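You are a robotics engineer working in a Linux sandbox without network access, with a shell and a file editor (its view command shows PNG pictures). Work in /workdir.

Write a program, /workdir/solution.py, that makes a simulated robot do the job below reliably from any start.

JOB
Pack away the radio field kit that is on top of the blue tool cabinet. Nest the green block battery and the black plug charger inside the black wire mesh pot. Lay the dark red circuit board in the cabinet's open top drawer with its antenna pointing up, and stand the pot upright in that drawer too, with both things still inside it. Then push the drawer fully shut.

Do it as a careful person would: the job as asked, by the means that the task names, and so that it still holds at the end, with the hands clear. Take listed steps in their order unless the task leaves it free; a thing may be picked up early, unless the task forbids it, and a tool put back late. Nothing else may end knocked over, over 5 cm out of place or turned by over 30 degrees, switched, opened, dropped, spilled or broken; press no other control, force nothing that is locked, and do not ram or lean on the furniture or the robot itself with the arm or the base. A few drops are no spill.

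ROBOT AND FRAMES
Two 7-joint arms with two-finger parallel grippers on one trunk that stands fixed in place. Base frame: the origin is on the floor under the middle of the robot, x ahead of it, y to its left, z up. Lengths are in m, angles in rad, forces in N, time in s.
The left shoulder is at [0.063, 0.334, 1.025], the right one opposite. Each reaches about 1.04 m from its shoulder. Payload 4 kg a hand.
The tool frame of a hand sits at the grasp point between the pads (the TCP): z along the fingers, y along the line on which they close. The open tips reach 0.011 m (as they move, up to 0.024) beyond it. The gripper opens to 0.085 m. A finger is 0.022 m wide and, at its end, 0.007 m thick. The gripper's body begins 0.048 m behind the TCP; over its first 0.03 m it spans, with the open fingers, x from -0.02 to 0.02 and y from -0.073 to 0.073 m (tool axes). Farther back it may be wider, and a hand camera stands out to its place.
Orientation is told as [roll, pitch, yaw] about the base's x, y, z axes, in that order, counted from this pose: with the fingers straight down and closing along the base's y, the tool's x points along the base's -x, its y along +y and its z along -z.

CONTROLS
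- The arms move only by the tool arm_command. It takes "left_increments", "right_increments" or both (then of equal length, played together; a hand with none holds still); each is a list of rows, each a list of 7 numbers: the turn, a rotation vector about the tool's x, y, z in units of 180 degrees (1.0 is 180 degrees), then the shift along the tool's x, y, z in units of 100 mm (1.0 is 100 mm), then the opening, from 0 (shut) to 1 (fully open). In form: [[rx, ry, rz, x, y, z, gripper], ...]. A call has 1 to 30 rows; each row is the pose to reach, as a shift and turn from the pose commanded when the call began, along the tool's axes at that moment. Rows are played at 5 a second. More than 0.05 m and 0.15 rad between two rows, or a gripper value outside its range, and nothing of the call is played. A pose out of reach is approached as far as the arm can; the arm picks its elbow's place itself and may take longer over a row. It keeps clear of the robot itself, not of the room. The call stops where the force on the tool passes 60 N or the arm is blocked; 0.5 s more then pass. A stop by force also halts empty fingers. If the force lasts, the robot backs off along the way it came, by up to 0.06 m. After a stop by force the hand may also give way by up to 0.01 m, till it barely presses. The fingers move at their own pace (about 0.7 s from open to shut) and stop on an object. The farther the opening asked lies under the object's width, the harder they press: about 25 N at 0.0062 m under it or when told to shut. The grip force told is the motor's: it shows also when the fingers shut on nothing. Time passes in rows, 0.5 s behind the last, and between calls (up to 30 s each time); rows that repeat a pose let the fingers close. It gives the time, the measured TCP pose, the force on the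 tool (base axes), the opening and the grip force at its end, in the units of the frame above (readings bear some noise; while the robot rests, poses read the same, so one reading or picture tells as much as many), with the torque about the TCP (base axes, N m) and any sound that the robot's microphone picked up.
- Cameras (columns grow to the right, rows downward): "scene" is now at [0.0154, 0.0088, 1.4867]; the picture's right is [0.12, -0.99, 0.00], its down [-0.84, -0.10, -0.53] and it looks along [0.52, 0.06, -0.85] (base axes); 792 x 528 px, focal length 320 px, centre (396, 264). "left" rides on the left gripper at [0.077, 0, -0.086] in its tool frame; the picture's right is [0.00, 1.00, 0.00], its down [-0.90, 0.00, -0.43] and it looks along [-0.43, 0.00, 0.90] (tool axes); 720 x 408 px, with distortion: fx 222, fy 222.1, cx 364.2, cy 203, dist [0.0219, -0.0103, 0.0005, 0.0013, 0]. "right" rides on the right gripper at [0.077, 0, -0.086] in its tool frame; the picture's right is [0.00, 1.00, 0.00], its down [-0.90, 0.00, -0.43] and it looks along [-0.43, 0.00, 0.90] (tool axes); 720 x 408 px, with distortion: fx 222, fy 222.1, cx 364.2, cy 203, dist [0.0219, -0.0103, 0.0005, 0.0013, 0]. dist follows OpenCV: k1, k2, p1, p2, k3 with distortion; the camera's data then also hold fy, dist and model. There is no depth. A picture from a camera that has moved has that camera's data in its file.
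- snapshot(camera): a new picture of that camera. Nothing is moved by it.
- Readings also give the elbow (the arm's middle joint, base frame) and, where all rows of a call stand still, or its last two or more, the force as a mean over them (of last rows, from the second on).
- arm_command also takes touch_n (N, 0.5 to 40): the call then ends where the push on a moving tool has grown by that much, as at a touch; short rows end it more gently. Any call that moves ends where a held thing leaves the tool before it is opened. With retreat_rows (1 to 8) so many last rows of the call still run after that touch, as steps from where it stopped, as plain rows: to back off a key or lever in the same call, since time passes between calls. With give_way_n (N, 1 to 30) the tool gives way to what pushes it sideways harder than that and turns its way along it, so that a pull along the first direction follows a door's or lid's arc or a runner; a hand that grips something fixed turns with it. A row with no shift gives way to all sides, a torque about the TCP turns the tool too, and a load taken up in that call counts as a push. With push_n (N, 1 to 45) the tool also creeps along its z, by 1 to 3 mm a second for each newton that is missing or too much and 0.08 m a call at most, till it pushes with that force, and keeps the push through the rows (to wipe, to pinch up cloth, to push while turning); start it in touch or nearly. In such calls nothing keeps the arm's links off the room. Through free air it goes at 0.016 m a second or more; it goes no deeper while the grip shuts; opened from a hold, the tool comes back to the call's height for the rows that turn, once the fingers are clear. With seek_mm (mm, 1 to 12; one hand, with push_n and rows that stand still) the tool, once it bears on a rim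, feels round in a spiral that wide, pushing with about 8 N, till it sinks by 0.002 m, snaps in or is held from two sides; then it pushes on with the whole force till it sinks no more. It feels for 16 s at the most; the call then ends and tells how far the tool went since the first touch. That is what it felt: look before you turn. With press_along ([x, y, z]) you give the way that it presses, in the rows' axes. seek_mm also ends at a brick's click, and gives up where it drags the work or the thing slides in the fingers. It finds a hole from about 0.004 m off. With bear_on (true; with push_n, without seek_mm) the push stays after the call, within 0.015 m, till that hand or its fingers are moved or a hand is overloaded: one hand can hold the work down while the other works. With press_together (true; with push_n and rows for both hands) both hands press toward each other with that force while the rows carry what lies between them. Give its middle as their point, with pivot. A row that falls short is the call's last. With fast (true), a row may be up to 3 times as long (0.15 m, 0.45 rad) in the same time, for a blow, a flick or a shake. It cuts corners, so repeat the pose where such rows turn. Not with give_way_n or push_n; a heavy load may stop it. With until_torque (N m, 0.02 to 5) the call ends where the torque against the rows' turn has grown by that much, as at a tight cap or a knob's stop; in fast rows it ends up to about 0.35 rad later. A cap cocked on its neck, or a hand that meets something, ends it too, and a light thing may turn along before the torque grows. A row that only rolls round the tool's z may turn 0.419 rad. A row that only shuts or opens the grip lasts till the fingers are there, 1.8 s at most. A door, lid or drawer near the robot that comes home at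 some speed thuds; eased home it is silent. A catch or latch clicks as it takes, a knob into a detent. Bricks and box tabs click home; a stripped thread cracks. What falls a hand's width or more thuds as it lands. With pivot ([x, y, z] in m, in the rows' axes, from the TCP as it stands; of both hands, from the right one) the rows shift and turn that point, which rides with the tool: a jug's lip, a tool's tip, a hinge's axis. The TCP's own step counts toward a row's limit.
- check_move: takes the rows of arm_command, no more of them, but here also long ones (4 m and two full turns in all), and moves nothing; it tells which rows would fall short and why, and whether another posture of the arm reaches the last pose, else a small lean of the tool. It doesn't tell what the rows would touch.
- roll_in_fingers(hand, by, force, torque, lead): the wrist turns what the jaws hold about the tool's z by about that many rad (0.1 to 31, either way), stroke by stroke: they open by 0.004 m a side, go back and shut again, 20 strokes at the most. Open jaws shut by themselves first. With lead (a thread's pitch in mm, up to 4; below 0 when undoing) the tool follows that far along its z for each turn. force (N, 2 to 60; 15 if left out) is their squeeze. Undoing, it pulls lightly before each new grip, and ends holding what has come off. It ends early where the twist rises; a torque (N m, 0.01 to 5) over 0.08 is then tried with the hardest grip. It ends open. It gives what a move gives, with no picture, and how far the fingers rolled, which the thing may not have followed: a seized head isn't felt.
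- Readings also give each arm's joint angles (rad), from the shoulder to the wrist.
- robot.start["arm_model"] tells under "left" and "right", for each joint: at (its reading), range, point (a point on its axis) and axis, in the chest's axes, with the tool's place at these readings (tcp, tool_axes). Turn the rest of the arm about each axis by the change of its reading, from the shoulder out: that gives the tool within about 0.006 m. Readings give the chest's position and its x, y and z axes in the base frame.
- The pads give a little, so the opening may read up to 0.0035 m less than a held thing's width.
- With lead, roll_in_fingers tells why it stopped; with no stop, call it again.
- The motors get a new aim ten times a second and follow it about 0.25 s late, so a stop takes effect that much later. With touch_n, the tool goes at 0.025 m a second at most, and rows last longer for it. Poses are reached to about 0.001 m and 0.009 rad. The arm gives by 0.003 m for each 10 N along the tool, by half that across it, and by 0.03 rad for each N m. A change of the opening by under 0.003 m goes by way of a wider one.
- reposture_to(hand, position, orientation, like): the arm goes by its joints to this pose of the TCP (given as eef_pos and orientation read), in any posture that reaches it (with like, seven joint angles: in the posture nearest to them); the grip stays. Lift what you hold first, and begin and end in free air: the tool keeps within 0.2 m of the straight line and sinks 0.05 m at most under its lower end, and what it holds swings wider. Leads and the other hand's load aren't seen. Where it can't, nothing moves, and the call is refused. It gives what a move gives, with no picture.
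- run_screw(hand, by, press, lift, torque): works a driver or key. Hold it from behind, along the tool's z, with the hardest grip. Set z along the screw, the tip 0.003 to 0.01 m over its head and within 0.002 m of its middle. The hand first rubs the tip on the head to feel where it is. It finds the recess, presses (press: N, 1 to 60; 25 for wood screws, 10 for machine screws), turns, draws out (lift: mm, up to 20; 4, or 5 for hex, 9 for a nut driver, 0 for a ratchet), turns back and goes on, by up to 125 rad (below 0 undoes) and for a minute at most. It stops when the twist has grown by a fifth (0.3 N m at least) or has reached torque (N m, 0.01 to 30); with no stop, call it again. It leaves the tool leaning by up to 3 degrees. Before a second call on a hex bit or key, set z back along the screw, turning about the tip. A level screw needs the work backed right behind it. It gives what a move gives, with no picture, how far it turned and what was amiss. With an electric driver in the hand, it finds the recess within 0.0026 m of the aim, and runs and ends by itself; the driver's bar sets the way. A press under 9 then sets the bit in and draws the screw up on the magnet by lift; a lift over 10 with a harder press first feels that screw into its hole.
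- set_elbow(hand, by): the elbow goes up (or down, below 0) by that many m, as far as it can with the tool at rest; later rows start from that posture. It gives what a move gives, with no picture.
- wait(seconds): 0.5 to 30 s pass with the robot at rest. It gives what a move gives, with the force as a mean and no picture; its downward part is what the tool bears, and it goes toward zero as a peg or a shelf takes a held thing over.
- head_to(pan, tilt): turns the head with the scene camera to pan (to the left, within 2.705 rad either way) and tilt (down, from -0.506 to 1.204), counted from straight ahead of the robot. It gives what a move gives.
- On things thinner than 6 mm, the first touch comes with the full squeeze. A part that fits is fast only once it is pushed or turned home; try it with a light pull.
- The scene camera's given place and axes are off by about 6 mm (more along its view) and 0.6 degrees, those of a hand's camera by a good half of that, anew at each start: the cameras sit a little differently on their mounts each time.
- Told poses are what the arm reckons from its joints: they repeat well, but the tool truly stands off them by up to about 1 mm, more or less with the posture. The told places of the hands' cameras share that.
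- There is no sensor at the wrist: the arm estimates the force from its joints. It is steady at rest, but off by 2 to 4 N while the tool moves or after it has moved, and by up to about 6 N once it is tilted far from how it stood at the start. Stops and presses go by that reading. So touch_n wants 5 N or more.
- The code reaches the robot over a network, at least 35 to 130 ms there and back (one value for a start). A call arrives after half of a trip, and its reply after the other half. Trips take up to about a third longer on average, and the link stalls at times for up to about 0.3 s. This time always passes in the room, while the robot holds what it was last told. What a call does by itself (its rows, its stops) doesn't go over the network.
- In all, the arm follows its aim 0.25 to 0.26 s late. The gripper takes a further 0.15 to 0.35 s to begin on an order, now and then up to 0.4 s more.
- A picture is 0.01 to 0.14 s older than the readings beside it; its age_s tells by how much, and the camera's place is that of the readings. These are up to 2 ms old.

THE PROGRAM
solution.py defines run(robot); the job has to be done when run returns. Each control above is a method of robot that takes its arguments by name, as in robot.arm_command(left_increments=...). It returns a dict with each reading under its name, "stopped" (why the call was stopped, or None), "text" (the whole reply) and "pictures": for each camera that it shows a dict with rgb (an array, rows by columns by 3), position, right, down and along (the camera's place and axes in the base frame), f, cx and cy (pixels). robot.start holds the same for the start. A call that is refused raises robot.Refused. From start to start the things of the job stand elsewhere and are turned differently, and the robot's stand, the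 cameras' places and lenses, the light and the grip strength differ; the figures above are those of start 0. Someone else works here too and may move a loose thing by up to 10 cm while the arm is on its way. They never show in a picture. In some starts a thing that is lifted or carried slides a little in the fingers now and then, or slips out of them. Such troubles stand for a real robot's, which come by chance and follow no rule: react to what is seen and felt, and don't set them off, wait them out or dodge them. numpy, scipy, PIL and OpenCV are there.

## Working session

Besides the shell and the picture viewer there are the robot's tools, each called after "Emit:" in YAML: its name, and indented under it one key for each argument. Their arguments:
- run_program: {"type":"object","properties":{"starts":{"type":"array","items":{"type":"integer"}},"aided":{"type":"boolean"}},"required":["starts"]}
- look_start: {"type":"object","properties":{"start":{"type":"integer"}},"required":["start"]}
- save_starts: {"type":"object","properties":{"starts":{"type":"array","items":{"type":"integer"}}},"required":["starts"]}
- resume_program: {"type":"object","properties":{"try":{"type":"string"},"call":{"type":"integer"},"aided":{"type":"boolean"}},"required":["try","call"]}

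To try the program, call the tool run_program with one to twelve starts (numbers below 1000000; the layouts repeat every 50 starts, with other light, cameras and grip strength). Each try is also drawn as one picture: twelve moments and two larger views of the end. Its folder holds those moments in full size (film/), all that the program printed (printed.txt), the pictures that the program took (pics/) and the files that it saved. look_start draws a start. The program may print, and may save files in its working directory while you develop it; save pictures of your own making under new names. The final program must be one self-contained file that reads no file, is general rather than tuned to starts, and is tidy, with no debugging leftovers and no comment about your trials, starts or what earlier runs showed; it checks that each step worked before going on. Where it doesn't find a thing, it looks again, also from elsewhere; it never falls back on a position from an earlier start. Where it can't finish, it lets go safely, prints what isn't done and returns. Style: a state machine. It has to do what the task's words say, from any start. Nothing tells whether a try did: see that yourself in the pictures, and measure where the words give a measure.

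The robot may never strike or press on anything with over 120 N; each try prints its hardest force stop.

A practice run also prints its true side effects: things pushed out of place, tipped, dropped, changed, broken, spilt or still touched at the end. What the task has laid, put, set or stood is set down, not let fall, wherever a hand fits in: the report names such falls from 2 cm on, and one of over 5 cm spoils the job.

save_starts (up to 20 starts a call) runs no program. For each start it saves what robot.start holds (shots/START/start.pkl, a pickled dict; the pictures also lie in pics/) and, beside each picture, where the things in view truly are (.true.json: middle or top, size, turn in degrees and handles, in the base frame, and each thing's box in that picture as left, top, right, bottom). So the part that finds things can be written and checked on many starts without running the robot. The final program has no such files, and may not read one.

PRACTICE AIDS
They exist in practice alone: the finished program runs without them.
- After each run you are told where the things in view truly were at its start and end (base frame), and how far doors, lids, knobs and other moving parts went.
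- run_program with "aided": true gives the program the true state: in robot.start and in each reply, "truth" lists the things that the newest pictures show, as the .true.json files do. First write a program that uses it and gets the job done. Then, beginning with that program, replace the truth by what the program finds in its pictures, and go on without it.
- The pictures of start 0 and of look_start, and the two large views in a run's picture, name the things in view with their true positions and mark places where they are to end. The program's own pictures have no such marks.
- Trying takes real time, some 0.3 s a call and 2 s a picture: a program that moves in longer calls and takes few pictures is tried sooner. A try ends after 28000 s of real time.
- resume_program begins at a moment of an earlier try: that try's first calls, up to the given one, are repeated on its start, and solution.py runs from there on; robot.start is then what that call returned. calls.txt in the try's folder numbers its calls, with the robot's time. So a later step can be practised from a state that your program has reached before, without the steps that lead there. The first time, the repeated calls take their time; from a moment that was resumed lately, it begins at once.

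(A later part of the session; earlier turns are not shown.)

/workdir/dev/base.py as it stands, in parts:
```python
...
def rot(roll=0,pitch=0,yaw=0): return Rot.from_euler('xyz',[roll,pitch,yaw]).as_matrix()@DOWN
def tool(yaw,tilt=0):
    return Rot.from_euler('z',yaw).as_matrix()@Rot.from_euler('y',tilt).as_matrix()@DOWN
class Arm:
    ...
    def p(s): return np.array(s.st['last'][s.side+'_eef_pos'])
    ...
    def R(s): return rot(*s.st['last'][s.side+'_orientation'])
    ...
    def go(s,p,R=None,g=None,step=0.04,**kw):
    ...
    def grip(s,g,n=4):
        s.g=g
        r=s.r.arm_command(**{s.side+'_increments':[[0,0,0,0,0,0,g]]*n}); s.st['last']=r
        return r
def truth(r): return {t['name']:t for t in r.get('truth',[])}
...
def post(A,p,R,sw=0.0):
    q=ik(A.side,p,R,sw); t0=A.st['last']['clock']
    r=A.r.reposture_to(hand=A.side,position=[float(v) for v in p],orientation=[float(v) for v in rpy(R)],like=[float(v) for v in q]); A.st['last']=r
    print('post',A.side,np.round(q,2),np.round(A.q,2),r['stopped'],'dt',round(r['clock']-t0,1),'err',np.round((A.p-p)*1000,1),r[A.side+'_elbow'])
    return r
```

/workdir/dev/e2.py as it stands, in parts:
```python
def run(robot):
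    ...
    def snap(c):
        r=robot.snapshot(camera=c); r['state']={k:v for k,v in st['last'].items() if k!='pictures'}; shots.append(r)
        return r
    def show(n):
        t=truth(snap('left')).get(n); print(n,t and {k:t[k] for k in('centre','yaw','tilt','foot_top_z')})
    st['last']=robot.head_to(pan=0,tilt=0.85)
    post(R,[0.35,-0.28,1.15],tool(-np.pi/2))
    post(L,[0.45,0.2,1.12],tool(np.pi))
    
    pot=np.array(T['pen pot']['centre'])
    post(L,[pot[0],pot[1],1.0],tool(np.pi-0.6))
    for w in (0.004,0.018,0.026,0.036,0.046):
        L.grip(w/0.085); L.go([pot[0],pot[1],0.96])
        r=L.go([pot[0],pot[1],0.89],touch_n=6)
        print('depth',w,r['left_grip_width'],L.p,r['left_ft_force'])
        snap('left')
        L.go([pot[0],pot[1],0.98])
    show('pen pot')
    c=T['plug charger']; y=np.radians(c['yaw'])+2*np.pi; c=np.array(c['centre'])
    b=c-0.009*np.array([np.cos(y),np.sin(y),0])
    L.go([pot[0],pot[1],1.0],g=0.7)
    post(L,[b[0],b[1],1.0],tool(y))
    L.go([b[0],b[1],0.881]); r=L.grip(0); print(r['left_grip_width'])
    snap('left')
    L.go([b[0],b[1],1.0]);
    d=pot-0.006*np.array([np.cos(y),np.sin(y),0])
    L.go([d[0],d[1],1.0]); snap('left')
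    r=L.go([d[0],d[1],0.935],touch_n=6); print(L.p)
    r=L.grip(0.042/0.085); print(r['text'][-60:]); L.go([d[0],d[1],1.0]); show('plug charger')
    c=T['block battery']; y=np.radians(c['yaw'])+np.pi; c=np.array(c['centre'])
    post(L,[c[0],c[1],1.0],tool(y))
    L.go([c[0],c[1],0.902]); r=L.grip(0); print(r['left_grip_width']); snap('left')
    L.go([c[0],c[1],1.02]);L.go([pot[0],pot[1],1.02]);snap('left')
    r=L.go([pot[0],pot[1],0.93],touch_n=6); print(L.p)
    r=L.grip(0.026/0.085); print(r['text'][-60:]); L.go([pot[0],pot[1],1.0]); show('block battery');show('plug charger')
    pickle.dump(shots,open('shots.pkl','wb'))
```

Emit:
run_program:
  starts: [0]
  aided: true

```text
start 0: the program ran to its end; ended at 93 s after 54 calls; force stops 1, the hardest at 68 N; side effects: none; picture: runs/006_start0/film.png
truly, at the start (base frame, m): block battery middle [0.601, 0.283, 0.874], turned 36.0 degrees; pen pot middle [0.606, -0.065, 0.899], turned -93.0 degrees; plug charger middle [0.617, 0.105, 0.862], turned -104.0 degrees; dark red radio development board middle [0.59, -0.206, 0.858], turned 28.0 degrees; top tool cabinet drawer inside top [0.516, 0.01, 0.706], turned -90.0 degrees; top tool cabinet drawer middle [0.419, 0.01, 0.741], slid to 0.2 (shut 0.0, open 0.375); stub antenna middle [0.642, -0.224, 0.896], turned 28.0 degrees; radio module middle [0.627, -0.222, 0.867], turned 28.0 degrees; blue dust cloth middle [0.771, -0.112, 0.853], its own corners [[0.655, 0.042, 0.855], [0.653, -0.255, 0.854], [0.877, -0.262, 0.855], [0.879, 0.035, 0.853]], 100% lying open
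truly, at the end (base frame, m): block battery middle [0.607, -0.066, 0.874], turned 36.0 degrees; pen pot middle [0.636, 0.104, 0.899], turned 8.0 degrees; plug charger middle [0.691, 0.083, 0.862], turned -104.0 degrees; dark red radio development board middle [0.59, -0.206, 0.858], turned 28.0 degrees; top tool cabinet drawer inside top [0.516, 0.01, 0.706], turned -90.0 degrees; top tool cabinet drawer middle [0.419, 0.01, 0.741], slid to 0.2 (shut 0.0, open 0.375); stub antenna middle [0.642, -0.224, 0.896], turned 28.0 degrees; radio module middle [0.627, -0.222, 0.867], turned 28.0 degrees; blue dust cloth middle [0.771, -0.112, 0.853], its own corners [[0.655, 0.042, 0.855], [0.653, -0.255, 0.854], [0.877, -0.262, 0.855], [0.879, 0.035, 0.853]], 100% lying open; empty beaker middle [0.7, 0.21, 0.897], turned -90.0 degrees
truly, parts that move: top tool cabinet drawer slides from 0 (shut) to 375 (open) mm: 200 at the start, 200 to 200 on the way, 200 at the end; TARE key slides from 0 (shut) to 2 (open) mm: -0 at the start, -0 to -0 on the way, -0 at the end; BTN0 button slides from 0 (shut) to 1 (open) mm: -0 at the start, -0 to -0 on the way, -0 at the end; development board RESET button slides from 0 (shut) to 1 (open) mm: -0 at the start, -0 to -0 on the way, -0 at the end; hot plate switch turns from -12 (shut) to 12 (open) degrees: -12 at the start, -12 to -12 on the way, -12 at the end; hot plate heat knob turns from -120 (shut) to 120 (open) degrees: -0 at the start, -0 to -0 on the way, -0 at the end; hot plate cooling rotor turns from 0 (shut) to 360 (open) degrees: 0 at the start, 0 to 0 on the way, 0 at the end
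post right [ 0.17 -0.05 -0.    1.57 -0.    1.62  1.4 ] [ 0.19 -0.05  0.02  1.57  0.    1.61  1.4 ] None dt 4.1 err [-0.4  0.4  0.2] [0.0411, -0.3389, 1.4449]
post left [ 0.32  0.23 -0.    1.35 -0.    1.56 -0.32] [ 0.35  0.23  0.05  1.35 -0.02  1.56 -0.3 ] None dt 9.0 err [-0.1 -0.2  0. ] [0.153, 0.3019, 1.4339]
post left [ 0.63  1.09  0.    0.2  -0.    1.86 -0.03] [ 0.62  1.09 -0.04  0.18  0.04  1.87 -0.03] None dt 3.7 err [ 0.   0.  -0.5] [0.367, 0.1171, 1.218]
stopped stopped in row 2 (left hand): the force on the tool changed by as much
depth 0.004 0.0013 [ 0.6061 -0.0654  0.9226] [0.4, -1.9, 1.4]
stopped stopped in row 2 (left hand): the force on the tool changed by as much
depth 0.018 0.0179 [ 0.6066 -0.0656  0.9283] [-0.2, -1.0, -0.1]
stopped stopped in row 2 (left hand): the force on the tool changed by as much
depth 0.026 0.0256 [ 0.6063 -0.0656  0.9299] [0.5, -1.5, -0.2]
stopped stopped in row 2 (left hand): the force on the tool changed by as much
depth 0.036 0.0358 [ 0.6073 -0.0649  0.9317] [0.4, -1.0, 0.7]
stopped stopped in row 1 (left hand): the force on the tool changed by as much
depth 0.046 0.0448 [ 0.6064 -0.0653  0.9595] [-0.2, -1.8, -1.7]
pen pot {'centre': [0.606, -0.065, 0.926], 'yaw': -93.0, 'tilt': 0, 'foot_top_z': [0.877, 0.975]}
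post left [ 0.37  0.75  0.    0.9  -0.    1.49 -1.7 ] [ 0.38  0.74  0.04  0.91 -0.03  1.49 -1.68] None dt 5.6 err [-0.3 -0.3 -0.1] [0.3259, 0.228, 1.334]
stopped stopped in row 3 (left hand): the force on the tool passed its limit a
0.0
[ 0.607  -0.0596  0.9354]
 pan, tilt: [0.0, 0.85]
stops so far: 1, the hardest at 68 N
plug charger {'centre': [0.691, 0.083, 0.862], 'yaw': -104.0, 'tilt': 0, 'foot_top_z': [0.85, 0.874]}
post left [ 0.09  0.59 -0.    1.18  0.    1.37 -0.71] [ 0.07  0.59 -0.03  1.19  0.02  1.36 -0.73] None dt 4.5 err [ 0.  -0.2  0.4] [0.294, 0.3191, 1.3739]
0.0176
[ 0.6071 -0.0657  0.9311]
 pan, tilt: [0.0, 0.85]
stops so far: 1, the hardest at 68 N
block battery {'centre': [0.607, -0.066, 0.874], 'yaw': 36.0, 'tilt': 0, 'foot_top_z': [0.85, 0.898]}
plug charger {'centre': [0.691, 0.083, 0.862], 'yaw': -104.0, 'tilt': 0, 'foot_top_z': [0.85, 0.874]}
```

```bash
cd /workdir; python3 - <<'E'
s=open('dev/e2.py').read()
s=s.replace("for w in (0.004,0.018,0.026,0.036,0.046):","for w in ():")
s=s.replace("r=L.go([d[0],d[1],0.935],touch_n=6)","r=L.go([d[0],d[1],0.937],touch_n=6)")
s=s.replace("L.grip(0.042/0.085)","L.grip(0.040/0.085)")
s=s.replace("    c=T['block battery']","    L.grip(0.6)\n    c=T['block battery']")
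s=s.replace("    pickle.dump","""    pot=np.array(truth(snap('left'))['pen pot']['centre']);print(pot)
    L.grip(0.3)
    Rt=tool(np.pi-0.3)
    g=pot+Rt[:,1]*0.039
    L.go([g[0],g[1],1.0],Rt);snap('left');L.go([g[0],g[1],0.95]);r=L.grip(0);print(r['left_grip_width'],robot.wait(seconds=1)['left_mean force'])
    L.go([g[0],g[1],0.98]);print(robot.wait(seconds=1)['left_mean force']);show('pen pot')
    L.go([0.45,0.1,0.98],tool(np.pi/2));show('pen pot')
    L.go([0.43,0.1,0.85]);show('pen pot')
    r=L.go([0.43,0.1,0.79],touch_n=6);print(L.p);show('pen pot')
    L.grip(0.25);L.go([0.43,0.1,0.95]);show('pen pot');show('block battery');show('plug charger')
    L.grip(0)
    post(L,[0.3,0.1,0.95],tool(np.pi/2))
    L.go([0.235,0.1,0.87]);snap('left');snap('scene');L.go([0.235,0.1,0.815],touch_n=6);print(L.p)
    r=L.go([0.48,0.1,0.815],touch_n=30);print(r['text'][:250],r['text'][-200:]);snap('left');snap('scene')
    L.go(L.p+[-0.02,0,0]);L.go(L.p+[0,0,0.12]);show('pen pot');snap('scene')
    pickle.dump""")
open('dev/e3.py','w').write(s)
E
cat dev/base.py dev/e3.py > solution.py
```

```text
(no output)
```

Emit:
run_program:
  starts: [0]
  aided: true

```text
start 0: the program ran to its end; ended at 106 s after 64 calls; force stops 2, the hardest at 89 N; side effects: pen pot is still touched; picture: runs/007_start0/film.png
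truly, at the start (base frame, m): block battery middle [0.601, 0.283, 0.874], turned 36.0 degrees; pen pot middle [0.606, -0.065, 0.899], turned -93.0 degrees; plug charger middle [0.617, 0.105, 0.862], turned -104.0 degrees; dark red radio development board middle [0.59, -0.206, 0.858], turned 28.0 degrees; top tool cabinet drawer inside top [0.516, 0.01, 0.706], turned -90.0 degrees; top tool cabinet drawer middle [0.419, 0.01, 0.741], slid to 0.2 (shut 0.0, open 0.375); stub antenna middle [0.642, -0.224, 0.896], turned 28.0 degrees; radio module middle [0.627, -0.222, 0.867], turned 28.0 degrees; blue dust cloth middle [0.771, -0.112, 0.853], its own corners [[0.655, 0.042, 0.855], [0.653, -0.255, 0.854], [0.877, -0.262, 0.855], [0.879, 0.035, 0.853]], 100% lying open
truly, at the end (base frame, m): block battery middle [0.42, 0.101, 0.918], turned -61.0 degrees; pen pot middle [0.438, 0.099, 0.931], turned -165.0 degrees; plug charger middle [0.44, 0.094, 0.898], turned -168.0 degrees; dark red radio development board middle [0.59, -0.206, 0.858], turned 28.0 degrees; top tool cabinet drawer inside top [0.516, 0.01, 0.706], turned -90.0 degrees; top tool cabinet drawer middle [0.419, 0.01, 0.741], slid to 0.1998 (shut 0.0, open 0.375); empty beaker middle [0.7, 0.21, 0.897], turned -90.0 degrees; TARE key middle [0.461, 0.447, 0.822], slid to -0.0 (shut 0.0, open 0.002); stub antenna middle [0.642, -0.224, 0.896], turned 28.0 degrees; radio module middle [0.627, -0.222, 0.867], turned 28.0 degrees; parts scale middle [0.515, 0.485, 0.811], turned -90.0 degrees; blue dust cloth middle [0.771, -0.112, 0.853], its own corners [[0.655, 0.042, 0.855], [0.653, -0.255, 0.854], [0.877, -0.262, 0.855], [0.879, 0.035, 0.853]], 100% lying open
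truly, parts that move: top tool cabinet drawer slides from 0 (shut) to 375 (open) mm: 200 at the start, 199.8 to 200 on the way, 199.8 at the end; TARE key slides from 0 (shut) to 2 (open) mm: -0 at the start, -0 to -0 on the way, -0 at the end; hot plate switch turns from -12 (shut) to 12 (open) degrees: -12 at the start, -12 to -12 on the way, -12 at the end; hot plate heat knob turns from -120 (shut) to 120 (open) degrees: -0 at the start, -0 to -0 on the way, -0 at the end; hot plate cooling rotor turns from 0 (shut) to 360 (open) degrees: 0 at the start, 0 to 0 on the way, 0 at the end
]
head pan, tilt: [0.0, 0.85]
plug charger {'centre': [0.605, -0.067, 0.866], 'yaw': -107.0, 'tilt': 0, 'foot_top_z': [0.854, 0.878]}
post left [ 0.09  0.59 -0.    1.18  0.    1.37 -0.71] [ 0.08  0.59 -0.02  1.19  0.01  1.36 -0.72] None dt 4.3 err [-0.3  0.2  0. ] [0.2942, 0.318, 1.374]
0.0176
[ 0.6063 -0.0667  0.9308]
0.0, 1.0, 0.0], [0.0, 0.0, 1.0]]
head pan, tilt: [0.0, 0.85]
block battery {'centre': [0.607, -0.067, 0.902], 'yaw': 36.0, 'tilt': 0, 'foot_top_z': [0.878, 0.926]}
plug charger {'centre': [0.606, -0.068, 0.866], 'yaw': -107.0, 'tilt': 0, 'foot_top_z': [0.854, 0.878]}
[ 0.607 -0.065  0.899]
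0.0038 [0.33, 0.23, 0.02]
[-0.02, -1.21, -1.85]
pen pot {'centre': [0.595, -0.065, 0.929], 'yaw': -75.0, 'tilt': 0, 'foot_top_z': [0.88, 0.978]}
pen pot {'centre': [0.487, 0.1, 0.928], 'yaw': -168.0, 'tilt': 1, 'foot_top_z': [0.878, 0.977]}
stopped stopped in row 4 (left hand): the force on the tool passed its limit a
pen pot {'centre': [0.478, 0.096, 0.907], 'yaw': -165.0, 'tilt': 9, 'foot_top_z': [0.851, 0.963]}
stopped stopped in row 1 (left hand): the force on the tool changed by as much
[0.4373 0.0964 0.9492]
pen pot {'centre': [0.478, 0.096, 0.908], 'yaw': -165.0, 'tilt': 5, 'foot_top_z': [0.855, 0.961]}
pen pot {'centre': [0.47, 0.097, 0.904], 'yaw': -166.0, 'tilt': 17, 'foot_top_z': [0.843, 0.965]}
block battery {'centre': [0.462, 0.093, 0.904], 'yaw': -47.0, 'tilt': 18, 'foot_top_z': [0.876, 0.932]}
plug charger {'centre': [0.483, 0.097, 0.873], 'yaw': -179.0, 'tilt': 17, 'foot_top_z': [0.852, 0.894]}
post left [ 0.76  0.18  0.    2.   -0.    0.96  0.81] [ 0.74  0.18 -0.02  2.    0.    0.96  0.81] None dt 3.9 err [-0.3  0.5 -0.4] [0.118, 0.2842, 1.4391]
stopped stopped in row 3 (left hand): the force on the tool passed its limit a
stopped stopped in row 1 (left hand): the force on the tool changed by as much
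[0.2508 0.0932 0.9005]
stopped stopped in row 6 (left hand): the force on the tool changed by as much
clock: 102.8
left_eef_pos: [0.4192, 0.0984, 0.8291]
left_orientation: [-0.026, 0.009, 1.564]
left_ft_force: [-2.8, -1.6, -3.0]
left_moment: [0.18, -0.12, 0.05]
left_grip_width: 0.0035
left_gripper_force: 21.1
left_joint angles: [0.541, 0.555, -0.047, 5]
stops so far: 2, the hardest at 89 N
stopped in row 6 (left hand): the force on the tool changed by as much as was asked; the commanded pose now lies on the row's line, as far along as the tool got
pen pot {'centre': [0.438, 0.099, 0.931], 'yaw': -165.0, 'tilt': 1, 'foot_top_z': [0.88, 0.981]}
```

```bash
cd /workdir; cat > dev/cam.py <<'E'
import numpy as np,cv2,pickle
from scipy.spatial.transform import Rotation as Rot
from scipy.ndimage import map_coordinates
from scipy.optimize import least_squares
class V:
    def __init__(s,p):
        s.rgb=p['rgb'];s.p0=np.array(p['position']);s.R0=np.array([p['right'],p['down'],p['along']]).T
        s.f=np.array([p['f'],p.get('fy',p['f'])]);s.c=np.array([p['cx'],p['cy']]);s.d=np.array(p.get('dist',np.zeros(5)));s.set(np.zeros(6))
    def set(s,e): s.p=s.p0+s.R0@e[:3]; s.R=s.R0@Rot.from_rotvec(e[3:]).as_matrix()
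    def proj(s,P):
        Q=(np.asarray(P)-s.p)@s.R; z=np.maximum(Q[...,2],1e-3);x=Q[...,0]/z;y=Q[...,1]/z;r=np.minimum(x*x+y*y,4)
        k1,k2,p1,p2,k3=s.d;g=1+k1*r+k2*r*r
        return np.stack([x*g+2*p1*x*y+p2*(r+2*x*x),y*g+p1*(r+2*y*y)+2*p2*x*y],-1)*s.f+s.c
    def ray(s,uv):
        K=np.array([[s.f[0],0,s.c[0]],[0,s.f[1],s.c[1]],[0,0,1]])
        n=cv2.undistortPoints(np.array(uv,float).reshape(-1,1,2),K,s.d).reshape(-1,2)
        return np.c_[n,np.ones(len(n))]@s.R.T
    def at(s,uv,z):
        d=s.ray(uv);return s.p+d*((z-s.p[2])/d[:,2])[:,None]
def load(path): return [(list(s['pictures'])[0],V(list(s['pictures'].values())[0]),s) for s in pickle.load(open(path,'rb'))]
def ortho(v,x0,x1,y0,y1,z,res):
    X,Y=np.meshgrid(np.arange(x1,x0,-res),np.arange(y1,y0,-res),indexing='ij')
    uv=v.proj(np.stack([X,Y,np.full_like(X,z)],-1)).astype(np.float32)
    return cv2.remap(v.rgb,uv[...,0],uv[...,1],cv2.INTER_CUBIC)
E
cat > dev/ba.py <<'E'
exec(open('dev/cam.py').read())
S=load('runs/004_start0/shots.pkl')
Vs=[v for c,v,s in S if c=='left']
sift=cv2.SIFT_create(contrastThreshold=0.02)
F=[]
for v in Vs:
    g=cv2.cvtColor(cv2.resize(v.rgb,None,fx=2,fy=2,interpolation=cv2.INTER_CUBIC),cv2.COLOR_RGB2GRAY)
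    k,d=sift.detectAndCompute(g,None);F.append(((np.array([a.pt for a in k])-0.25+0.5)/2-0.5,d))
M=[]
for i in range(len(Vs)):
    for j in range(i):
        if np.linalg.norm(Vs[i].p-Vs[j].p)<0.03: continue
        m=[a for a,b in cv2.BFMatcher().knnMatch(F[i][1],F[j][1],k=2) if a.distance<0.7*b.distance]
        a=F[i][0][[x.queryIdx for x in m]];b=F[j][0][[x.trainIdx for x in m]]
        ok=np.linalg.norm(a-b,axis=1)>3
        if ok.sum()>3:M.append((i,j,a[ok],b[ok]))
def res(e,off=0):
    for v in Vs:v.set(e[:6])
    o=[]
    for i,j,a,b in M:
        da=Vs[i].ray(a+off);db=Vs[j].ray(b+off);da/=np.linalg.norm(da,axis=1)[:,None];db/=np.linalg.norm(db,axis=1)[:,None]
        t=Vs[j].p-Vs[i].p;n=np.cross(t,da);n/=np.linalg.norm(n,axis=1)[:,None];o.append((n*db).sum(1)*222)
    ax=Vs[0].R0.T@np.array([0,0,1.])
    return np.r_[np.concatenate(o),(e[:3]@ax)*300]
for off in(0,0.5):
    r=least_squares(res,np.zeros(6),loss='cauchy',f_scale=0.7,args=(off,),x_scale=0.003)
    print(off,len(r.fun),np.round(r.x*1000,2),np.median(abs(r.fun)),np.median(abs(res(np.zeros(6)))))
E
python3 dev/ba.py
python3 - <<'E'
exec(open('dev/cam.py').read())
S=load('runs/004_start0/shots.pkl')+load('runs/005_start0/shots.pkl')
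a=[ortho(S[i][1],0.22,0.98,-0.38,0.40,0.85,0.001) for i in (0,13)]
for im in a:
    for x in np.arange(0.25,0.98,0.05): cv2.line(im,(0,int((0.98-x)*1000)),(12,int((0.98-x)*1000)),(255,255,0));cv2.putText(im,'%.2f'%x,(14,int((0.98-x)*1000)+4),0,0.35,(255,255,0))
    for y in np.arange(-0.35,0.4,0.05): cv2.line(im,(int((0.4-y)*1000),0),(int((0.4-y)*1000),12),(255,255,0));cv2.putText(im,'%.2f'%y,(int((0.4-y)*1000)-12,24),0,0.35,(255,255,0))
cv2.imwrite('v/a.png',np.hstack(a)[...,::-1])
E
```

```text
0 2442 [-0.69  0.27  1.14 -1.08  0.02  1.72] 14.758506826446725 14.65043176607829
0.5 2442 [-0.92  0.29  0.9   0.49 -0.66  1.45] 14.778156299230861 14.65043176607829
```

View /workdir/v/a.png

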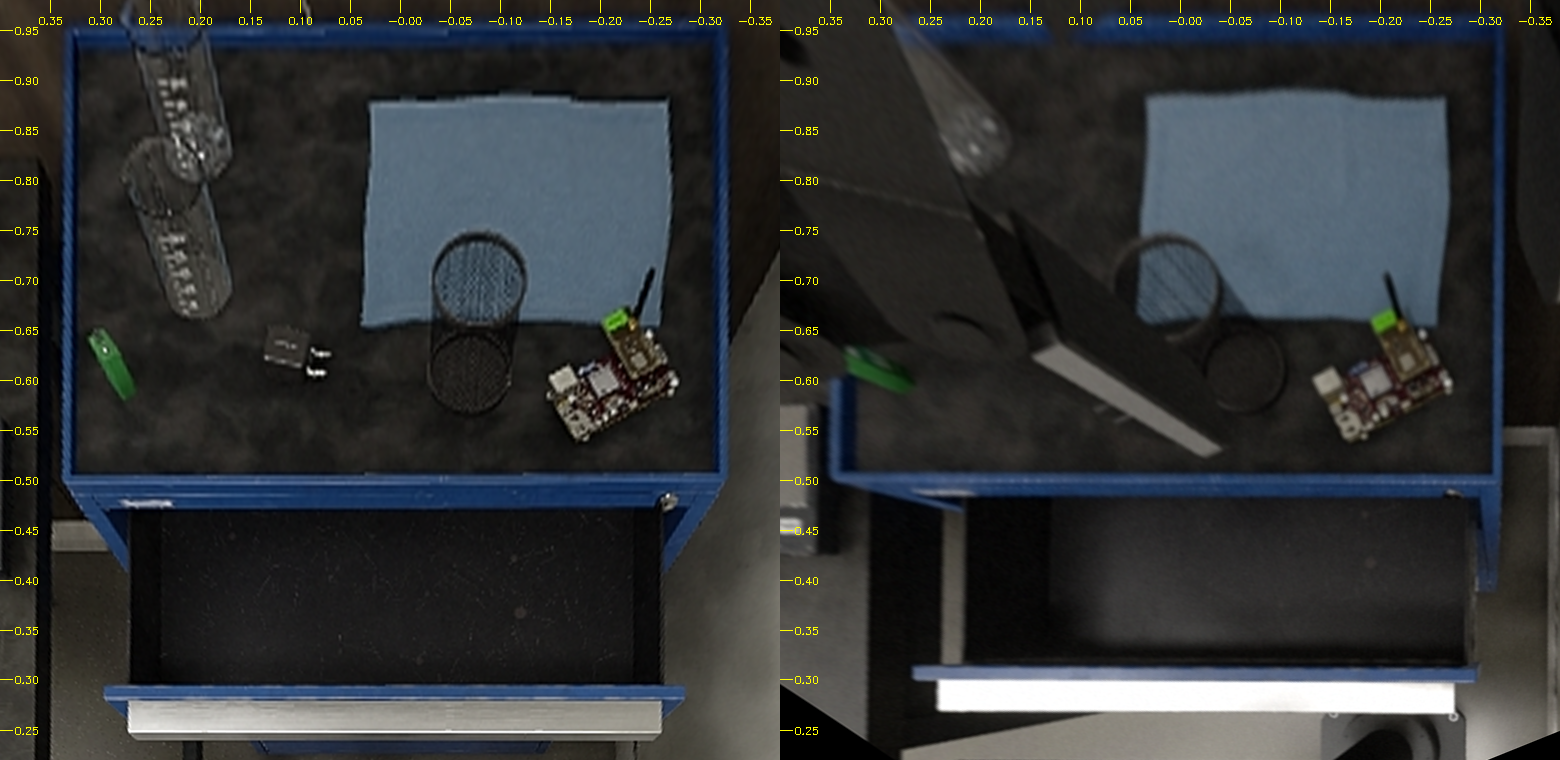

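```bash
cd /workdir; cat > dev/lip.py <<'E'
exec(open('dev/cam.py').read())
S=load('runs/004_start0/shots.pkl')+load('runs/005_start0/shots.pkl')+load('runs/007_start0/shots.pkl')
def lines(v,g):
    cx,cy,hx,hy,h,w=g; out=[]
    for ax,half,oh in((0,hx,hy),(1,hy,hx)):
        for sg in(-1,1):
            c=np.array([cx,cy]); rel=(v.p0[ax]-c[ax])*sg
            for off,z,pol,ok in((half,0.85 if rel<half else 0.85+h,1,True),(half+w,0.85+h,-1,rel<half-0.02)):
                if not ok: continue
                t=np.linspace(-0.95,0.95,60)*oh
                P=np.zeros((60,3));P[:,ax]=c[ax]+sg*off;P[:,1-ax]=c[1-ax]+t;P[:,2]=z
                n=np.zeros(3);n[ax]=sg*pol; tt=np.zeros(3);tt[1-ax]=1
                out.append((P,n,tt))
    return [np.concatenate([o[0] for o in out]),np.concatenate([np.tile(o[1],(60,1)) for o in out]),np.concatenate([np.tile(o[2],(60,1)) for o in out])]
def find(v,g,rng):
    P,n,t=lines(v,g);uv=v.proj(P);T=v.proj(P+t*0.001)-uv;N=T[:,::-1]*[1,-1];N/=np.linalg.norm(N,axis=1)[:,None]+1e-9
    N*=np.sign((N*(v.proj(P+n*0.001)-uv)).sum(1))[:,None]
    im=cv2.GaussianBlur(v.rgb[...,2].astype(np.float32)-v.rgb[...,0],(0,0),0.7)
    s=np.arange(-rng,rng+.01,0.25);Q=uv[:,None]+s[None,:,None]*N[:,None]
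    pr=map_coordinates(im,[Q[...,1],Q[...,0]],order=3,cval=0);d=pr[:,4:]-pr[:,:-4];k=d.argmax(1)
    H,W=im.shape
    ok=(d.max(1)>8)&(k>0)&(k<d.shape[1]-1)&(uv[:,0]>12)&(uv[:,0]<W-12)&(uv[:,1]>12)&(uv[:,1]<H-12)&((P-v.p)@v.R[:,2]>0.05)
    return ok,uv+s[k+2][:,None]*N,N
Vs=[v for c,v,s in S if c=='left']
for mode in('free','pp'):
  x=np.r_[np.zeros(6),0.72,0.01,0.22,0.32,0.012,0.01,0,0]
  c0=Vs[0].c.copy()
  for rng in(6,4,2.5,2):
    def st(x):
        for v in Vs:v.set(x[:6]);v.c=c0+x[12:14]*1000*(mode=='pp')
    st(x);O=[find(v,x[6:12],rng) for v in Vs]
    def res(x):
        st(x);return np.concatenate([((v.proj(lines(v,x[6:12])[0])-o[1])*o[2]).sum(1)[o[0]] for v,o in zip(Vs,O)])
    r=least_squares(res,x,loss='soft_l1',f_scale=0.4,x_scale=0.002);x=r.x
  print(len(r.fun),np.round(x*1000,1),np.median(abs(r.fun)))
np.save('dev/cal0.npy',x)
E
python3 dev/lip.py
```

```text
Traceback (most recent call last):
  File "/workdir/dev/lip.py", line 34, in <module>
    r=least_squares(res,x,loss='soft_l1',f_scale=0.4,x_scale=0.002);x=r.x
  File "/workdir/dev/lip.py", line 33, in res
    st(x);return np.concatenate([((v.proj(lines(v,x[6:12])[0])-o[1])*o[2]).sum(1)[o[0]] for v,o in zip(Vs,O)])
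                                   ~~~~~~~~~~~~~~~~~~~~~~~~~~~^~~~~
ValueError: operands could not be broadcast together with shapes (480,2) (420,2) 
```

```bash
cd /workdir; sed -i 's/rel=(v.p0\[ax\]-c\[ax\])\*sg/rel=(v.p0[ax]-(0.72,0.01)[ax])*sg; H0=(0.22,0.32)[ax]/; s/0.85 if rel<half else/0.85 if rel<H0 else/; s/rel<half-0.02/rel<H0-0.02/' dev/lip.py; python3 dev/lip.py 2>&1 | tail -5
python3 - <<'E'
exec(open('/workdir/dev/cam.py').read())
S=load('runs/007_start0/shots.pkl')
print([(c,np.round(s['state'][('left' if c=='scene' else c)+'_eef_pos'],3).tolist()) for c,v,s in S])
a=[cv2.resize(S[i][1].rgb,(720,408)) for i in (2,4,6,8,9,10)]
cv2.imwrite('v/a.png',np.vstack([np.hstack(a[:2]),np.hstack(a[2:4]),np.hstack(a[4:])])[...,::-1])
E
```

```text
  7.259e+02  9.200e+00  2.222e+02  3.219e+02  1.060e+01  8.000e+00
  0.000e+00  0.000e+00] 0.2494599186371746
4543 [-4.000e-01  2.000e+00 -2.700e+00  1.000e+00 -6.000e-01  7.000e-01
  7.260e+02  9.200e+00  2.223e+02  3.219e+02  1.050e+01  8.100e+00
  1.000e-01 -6.000e-01] 0.24564532091930125
[('left', [0.606, -0.065, 1.0]), ('left', [0.619, 0.114, 0.881]), ('left', [0.608, -0.059, 0.999]), ('left', [0.608, -0.06, 1.0]), ('left', [0.601, 0.283, 0.902]), ('left', [0.605, -0.064, 1.019]), ('left', [0.606, -0.065, 1.001]), ('left', [0.606, -0.065, 1.001]), ('left', [0.606, -0.065, 1.001]), ('left', [0.598, -0.087, 0.999]), ('left', [0.595, -0.102, 0.98]), ('left', [0.45, 0.1, 0.98]), ('left', [0.435, 0.097, 0.945]), ('left', [0.437, 0.096, 0.949]), ('left', [0.429, 0.1, 0.947]), ('left', [0.429, 0.1, 0.947]), ('left', [0.429, 0.1, 0.947]), ('left', [0.251, 0.094, 0.901]), ('scene', [0.251, 0.094, 0.901]), ('left', [0.419, 0.098, 0.829]), ('scene', [0.419, 0.098, 0.829]), ('left', [0.401, 0.099, 0.949]), ('scene', [0.401, 0.099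, 0.949])]
```

View /workdir/v/a.png

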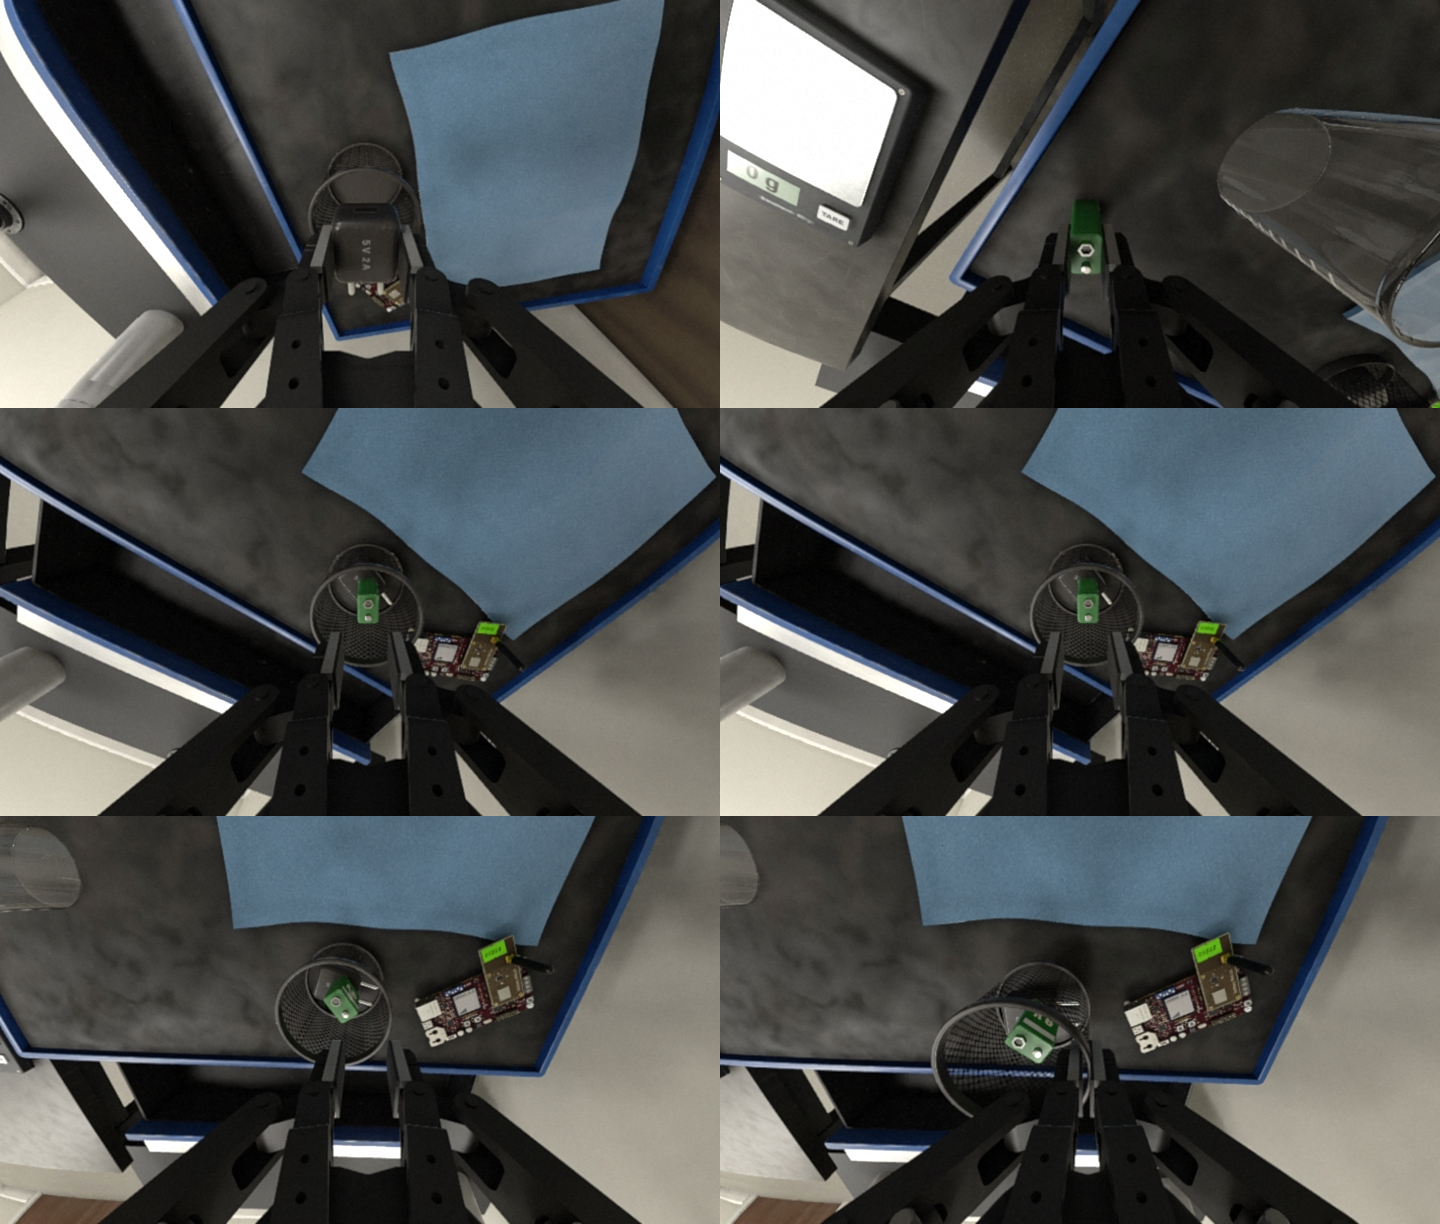

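```bash
cd /workdir; cat > dev/drw.py <<'E'
exec(open('dev/lip.py').read().split("Vs=[v for")[0])
np.set_printoptions(suppress=True,linewidth=200)
g=np.array([0.726,0.01,0.222,0.322,0.0105,0.008])
cal=np.load('dev/cal0.npy')[:6]
def calib(Vs):
    x=np.zeros(6)
    for rng in(8,4,2):
        for v in Vs:v.set(x)
        O=[find(v,g,rng) for v in Vs]
        def res(x):
            for v in Vs:v.set(x)
            return np.r_[np.concatenate([((v.proj(lines(v,g)[0])-o[1])*o[2]).sum(1)[o[0]] for v,o in zip(Vs,O)]),x*50]
        x=least_squares(res,x,loss='soft_l1',f_scale=0.4,x_scale=0.002).x
    res(x);return x
for c in('scene','right'):print(c,calib([v for k,v,s in S if k==c])*1000)
for c,v,s in S:
    if c=='left':v.set(cal)
if __name__=='__main__':
  for i in(0,13,17,18,19,5,43,44,45):
    c,v,s=S[i]
    xs=np.arange(0.22,0.53,0.0005);ys=np.linspace(-0.2,-0.1,20) if c!='left' else np.linspace(0.1,0.2,20)
    uv=v.proj(np.stack([*np.meshgrid(xs,ys),np.full((20,len(xs)),0.82)],-1)).astype(np.float32)
    pr=np.median(cv2.remap(v.rgb,uv[...,0],uv[...,1],cv2.INTER_CUBIC),0)
    d=np.linalg.norm(pr[2:]-pr[:-2],axis=1);d=np.convolve(d,np.ones(3)/3,'same')
    k=[j for j in range(5,len(d)-5) if d[j]==d[j-5:j+6].max() and d[j]>5]
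    print(i,c,np.round(v.p,3),' '.join('%.4f(%s)'%(xs[j+1],'.'.join(str(int(a)) for a in pr[min(j+7,len(pr)-1)])) for j in k))
E
python3 dev/drw.py
python3 - <<'E'
__name__='x'
exec(open('dev/drw.py').read())
def local(v,c,yaw,z,h=0.075,res=0.00025):
    a=np.arange(-h,h,res);U,W=np.meshgrid(a,-a);cs,sn=np.cos(yaw),np.sin(yaw)
    uv=v.proj(np.stack([c[0]+cs*U-sn*W,c[1]+sn*U+cs*W,np.full_like(U,z)],-1)).astype(np.float32)
    im=cv2.remap(v.rgb,uv[...,0],uv[...,1],cv2.INTER_CUBIC);im=(255*(im/255.)**0.7).astype(np.uint8)
    for t in np.arange(-70,71,10):
        p=int((t/1000+h)/res);cv2.line(im,(p,0),(p,8),(255,255,0));cv2.putText(im,str(t),(p-10,20),0,0.35,(255,255,0));cv2.line(im,(0,p),(8,p),(255,255,0));cv2.putText(im,str(-t),(10,p+4),0,0.35,(255,255,0))
    return im
a=[local(S[i][1],(0.59,-0.206),np.radians(28),0.858) for i in(14,12,22)]
b=[local(S[i][1],(0.617,0.105),np.radians(-104),z) for i,z in((6,0.874),(7,0.862),(8,0.874))]
cv2.imwrite('v/a.png',np.vstack([np.hstack(a),np.hstack(b)[:450]])[...,::-1])
E
```

```text
scene [  7.12697135   2.26345021   0.48205108   8.48216514 -10.5378659    4.1049472 ]
right [-4.46581749 -1.52606436  0.29722221 -8.12120321  5.05971862 -5.8656603 ]
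0 scene [ 0.025 -0.007  1.497] 0.2540(93.92.86) 0.2620(158.157.150) 0.2760(152.149.140) 0.2865(138.136.126) 0.2955(110.124.149) 0.3000(48.77.118) 0.3125(8.9.13) 0.4990(28.50.86) 0.5235(49.75.114)
13 right [ 0.343 -0.316  1.232] 0.2640(255.255.255) 0.2970(85.99.127) 0.3120(9.12.19) 0.3220(11.11.9) 0.4975(27.49.84) 0.5115(50.73.110) 0.5215(19.21.28)
17 scene [ 0.025 -0.007  1.497] 0.2545(93.91.84) 0.2620(171.170.164) 0.2870(141.137.129) 0.2955(90.107.135) 0.3125(6.6.8) 0.4990(27.51.90) 0.5230(50.79.119)
18 right [ 0.345 -0.202  1.234] 0.2285(21.20.19) 0.2350(31.30.27) 0.2400(38.36.33) 0.2435(42.41.37) 0.2595(238.238.238) 0.2835(230.228.224) 0.2925(76.87.111) 0.3080(11.14.22) 0.3185(8.7.6) 0.3190(8.7.6) 0.4930(24.47.80) 0.5065(49.71.107) 0.5165(15.17.19)
19 left [0.527 0.201 1.209] 0.2255(26.24.23) 0.2635(255.255.249) 0.2985(168.172.185) 0.2990(168.172.185) 0.3115(33.37.50) 0.4925(79.99.134) 0.5020(22.27.31)
5 left [0.546 0.081 1.138] 0.4245(77.76.73) 0.4300(88.86.84) 0.4885(104.126.167) 0.4975(24.26.28) 0.5065(58.57.54)
43 left [ 0.672 -0.098  1.07 ] 0.3060(91.115.156) 0.3130(17.24.50) 0.4625(119.131.159) 0.4730(1.9.23) 0.4830(60.59.58)
44 left [0.452 0.024 1.068] 0.2330(10.10.9) 0.2645(254.251.242) 0.2970(102.119.153) 0.3110(14.23.42) 0.3260(13.13.13) 0.3685(44.43.39) 0.3715(57.55.53) 0.4460(39.37.36) 0.4595(47.45.41) 0.4665(41.40.36) 0.4905(34.37.28) 0.4945(33.52.35) 0.4980(36.70.33) 0.5045(46.80.41) 0.5100(37.70.32) 0.5135(37.75.33) 0.5270(44.62.36)
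45 left [0.432 0.023 1.037] 0.2350(11.10.9) 0.2645(238.235.227) 0.2970(99.117.151) 0.3105(13.23.42) 0.3260(12.12.11) 0.3650(39.37.35) 0.3690(58.57.55) 0.4335(37.35.32) 0.4375(66.63.60) 0.4460(31.30.29) 0.4520(54.52.47) 0.4690(13.22.11) 0.4775(33.50.29) 0.4825(44.69.41) 0.4975(37.56.61) 0.5055(28.56.53) 0.5100(40.62.38) 0.5205(35.33.31)
scene [  7.12697135   2.26345021   0.48205108   8.48216514 -10.5378659    4.1049472 ]
right [-4.46581749 -1.52606436  0.29722221 -8.12120321  5.05971862 -5.8656603 ]
```

View /workdir/v/a.png

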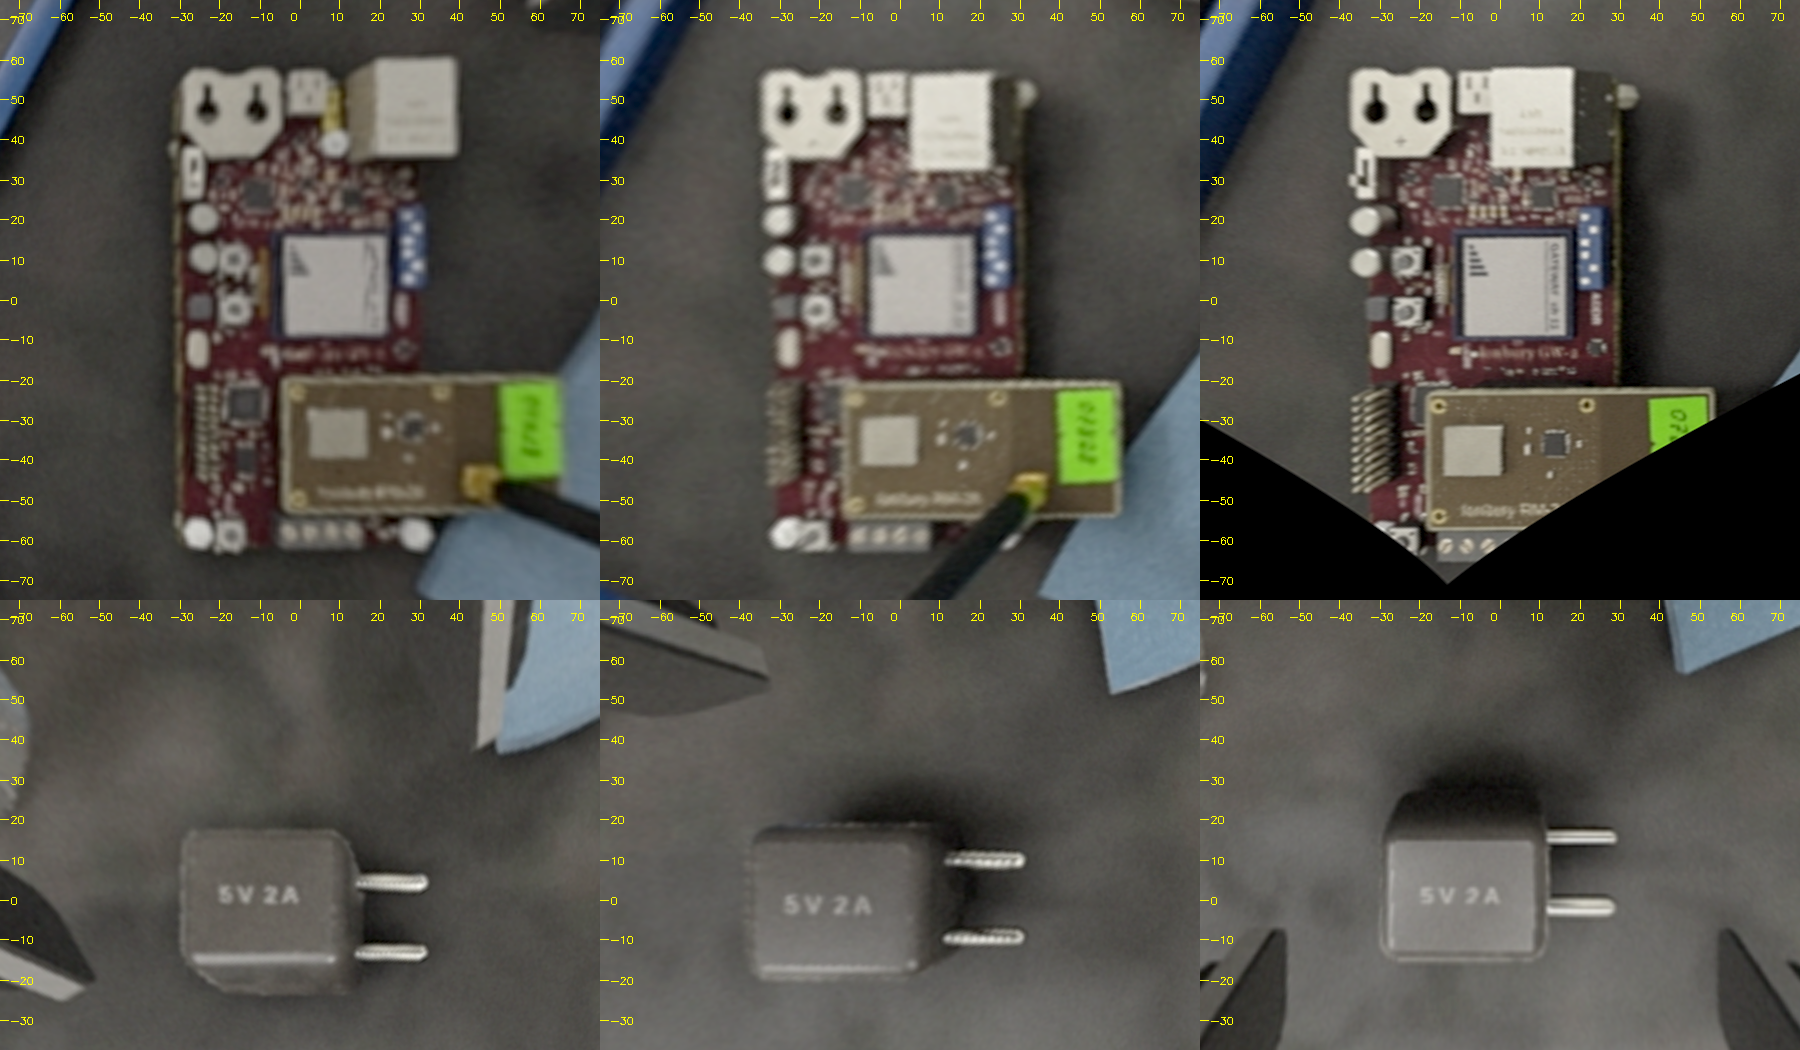

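```bash
cd /workdir; cat > dev/hand.py <<'E'
__name__='x'
exec(open('dev/drw.py').read()); exec(open('dev/base.py').read())
def tip(w):
    y=w/2-0.0057
    return 0.011+np.sqrt(0.0575**2-y*y)-np.sqrt(0.0575**2-0.0368**2)
def hand(w):
    B=[];t=tip(w);h=w/2
    for s in(-1,1):
        for x in(-0.007,0.007):
            for z in(0.004,0.013,0.022):B.append([x,s*(h+0.004),t-z,0.004])
            B+=[[x,s*(h+0.008),t-0.033,0.007],[x*0.9,s*(h+0.022),t-0.05,0.009]]
        B+=[[0,s*(h+0.010),t-0.055,0.016],[0,s*(0.5*h+0.030),t-0.072,0.018],[0,s*(0.1*h+0.046),-0.08,0.018]]
    B+=[[0,0,-0.07,0.024],[0,0,-0.10,0.042],[0,0,-0.135,0.047],[0,0,-0.17,0.048],[0,0,-0.21,0.048],[0,0,-0.26,0.05],[0,0,-0.31,0.055]]
    B+=[[0.083,0,-0.099,0.027],[0.055,0,-0.12,0.018]]
    B+=[[0.058,y,-0.158,0.02] for y in(-0.03,0,0.03)]
    return np.array(B)
ims=[]
todo=[(S[0][1],S[0][2]['state'],'right'),(S[0][1],S[0][2]['state'],'left'),(S[17][1],S[17][2]['state'],'right')]
for k in(0,4,5,7,8):
    d=pickle.load(open(f'shots/{k}/start.pkl','rb'));v=V(d['pictures']['scene']);todo.append((v,d,'right' if k in(4,5,8) else 'left'))
for v,st,side in todo:
    p=np.array(st[side+'_eef_pos']);R=rot(*st[side+'_orientation']);B=hand(0.085);P=p+B[:,:3]@R.T
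    im=cv2.resize((255*(v.rgb/255.)**0.6).astype(np.uint8),None,fx=2,fy=2,interpolation=cv2.INTER_CUBIC);im=cv2.copyMakeBorder(im,300,300,300,300,0)
    for q,uv,b in zip(P,v.proj(P),B):cv2.circle(im,(int(uv[0]*2+300),int(uv[1]*2+300)),int(2*v.f[0]*b[3]/((q-v.p)@v.R[:,2])),(255,0,0),1)
    c=(v.proj(p+R@[0.02,0,-0.08])*2+300).astype(int);ims.append(im[c[1]-220:c[1]+220,c[0]-220:c[0]+220])
cv2.imwrite('v/a.png',np.vstack([np.hstack(ims[:4]),np.hstack(ims[4:])])[...,::-1])
print([round(tip(w),4) for w in(0,0.018,0.036,0.061,0.085)])
E
python3 dev/hand.py
```

```text
scene [  7.12697135   2.26345021   0.48205108   8.48216514 -10.5378659    4.1049472 ]
right [-4.46581749 -1.52606436  0.29722221 -8.12120321  5.05971862 -5.8656603 ]
[np.float64(0.024), np.float64(0.0242), np.float64(0.023), np.float64(0.0187), np.float64(0.011)]
```

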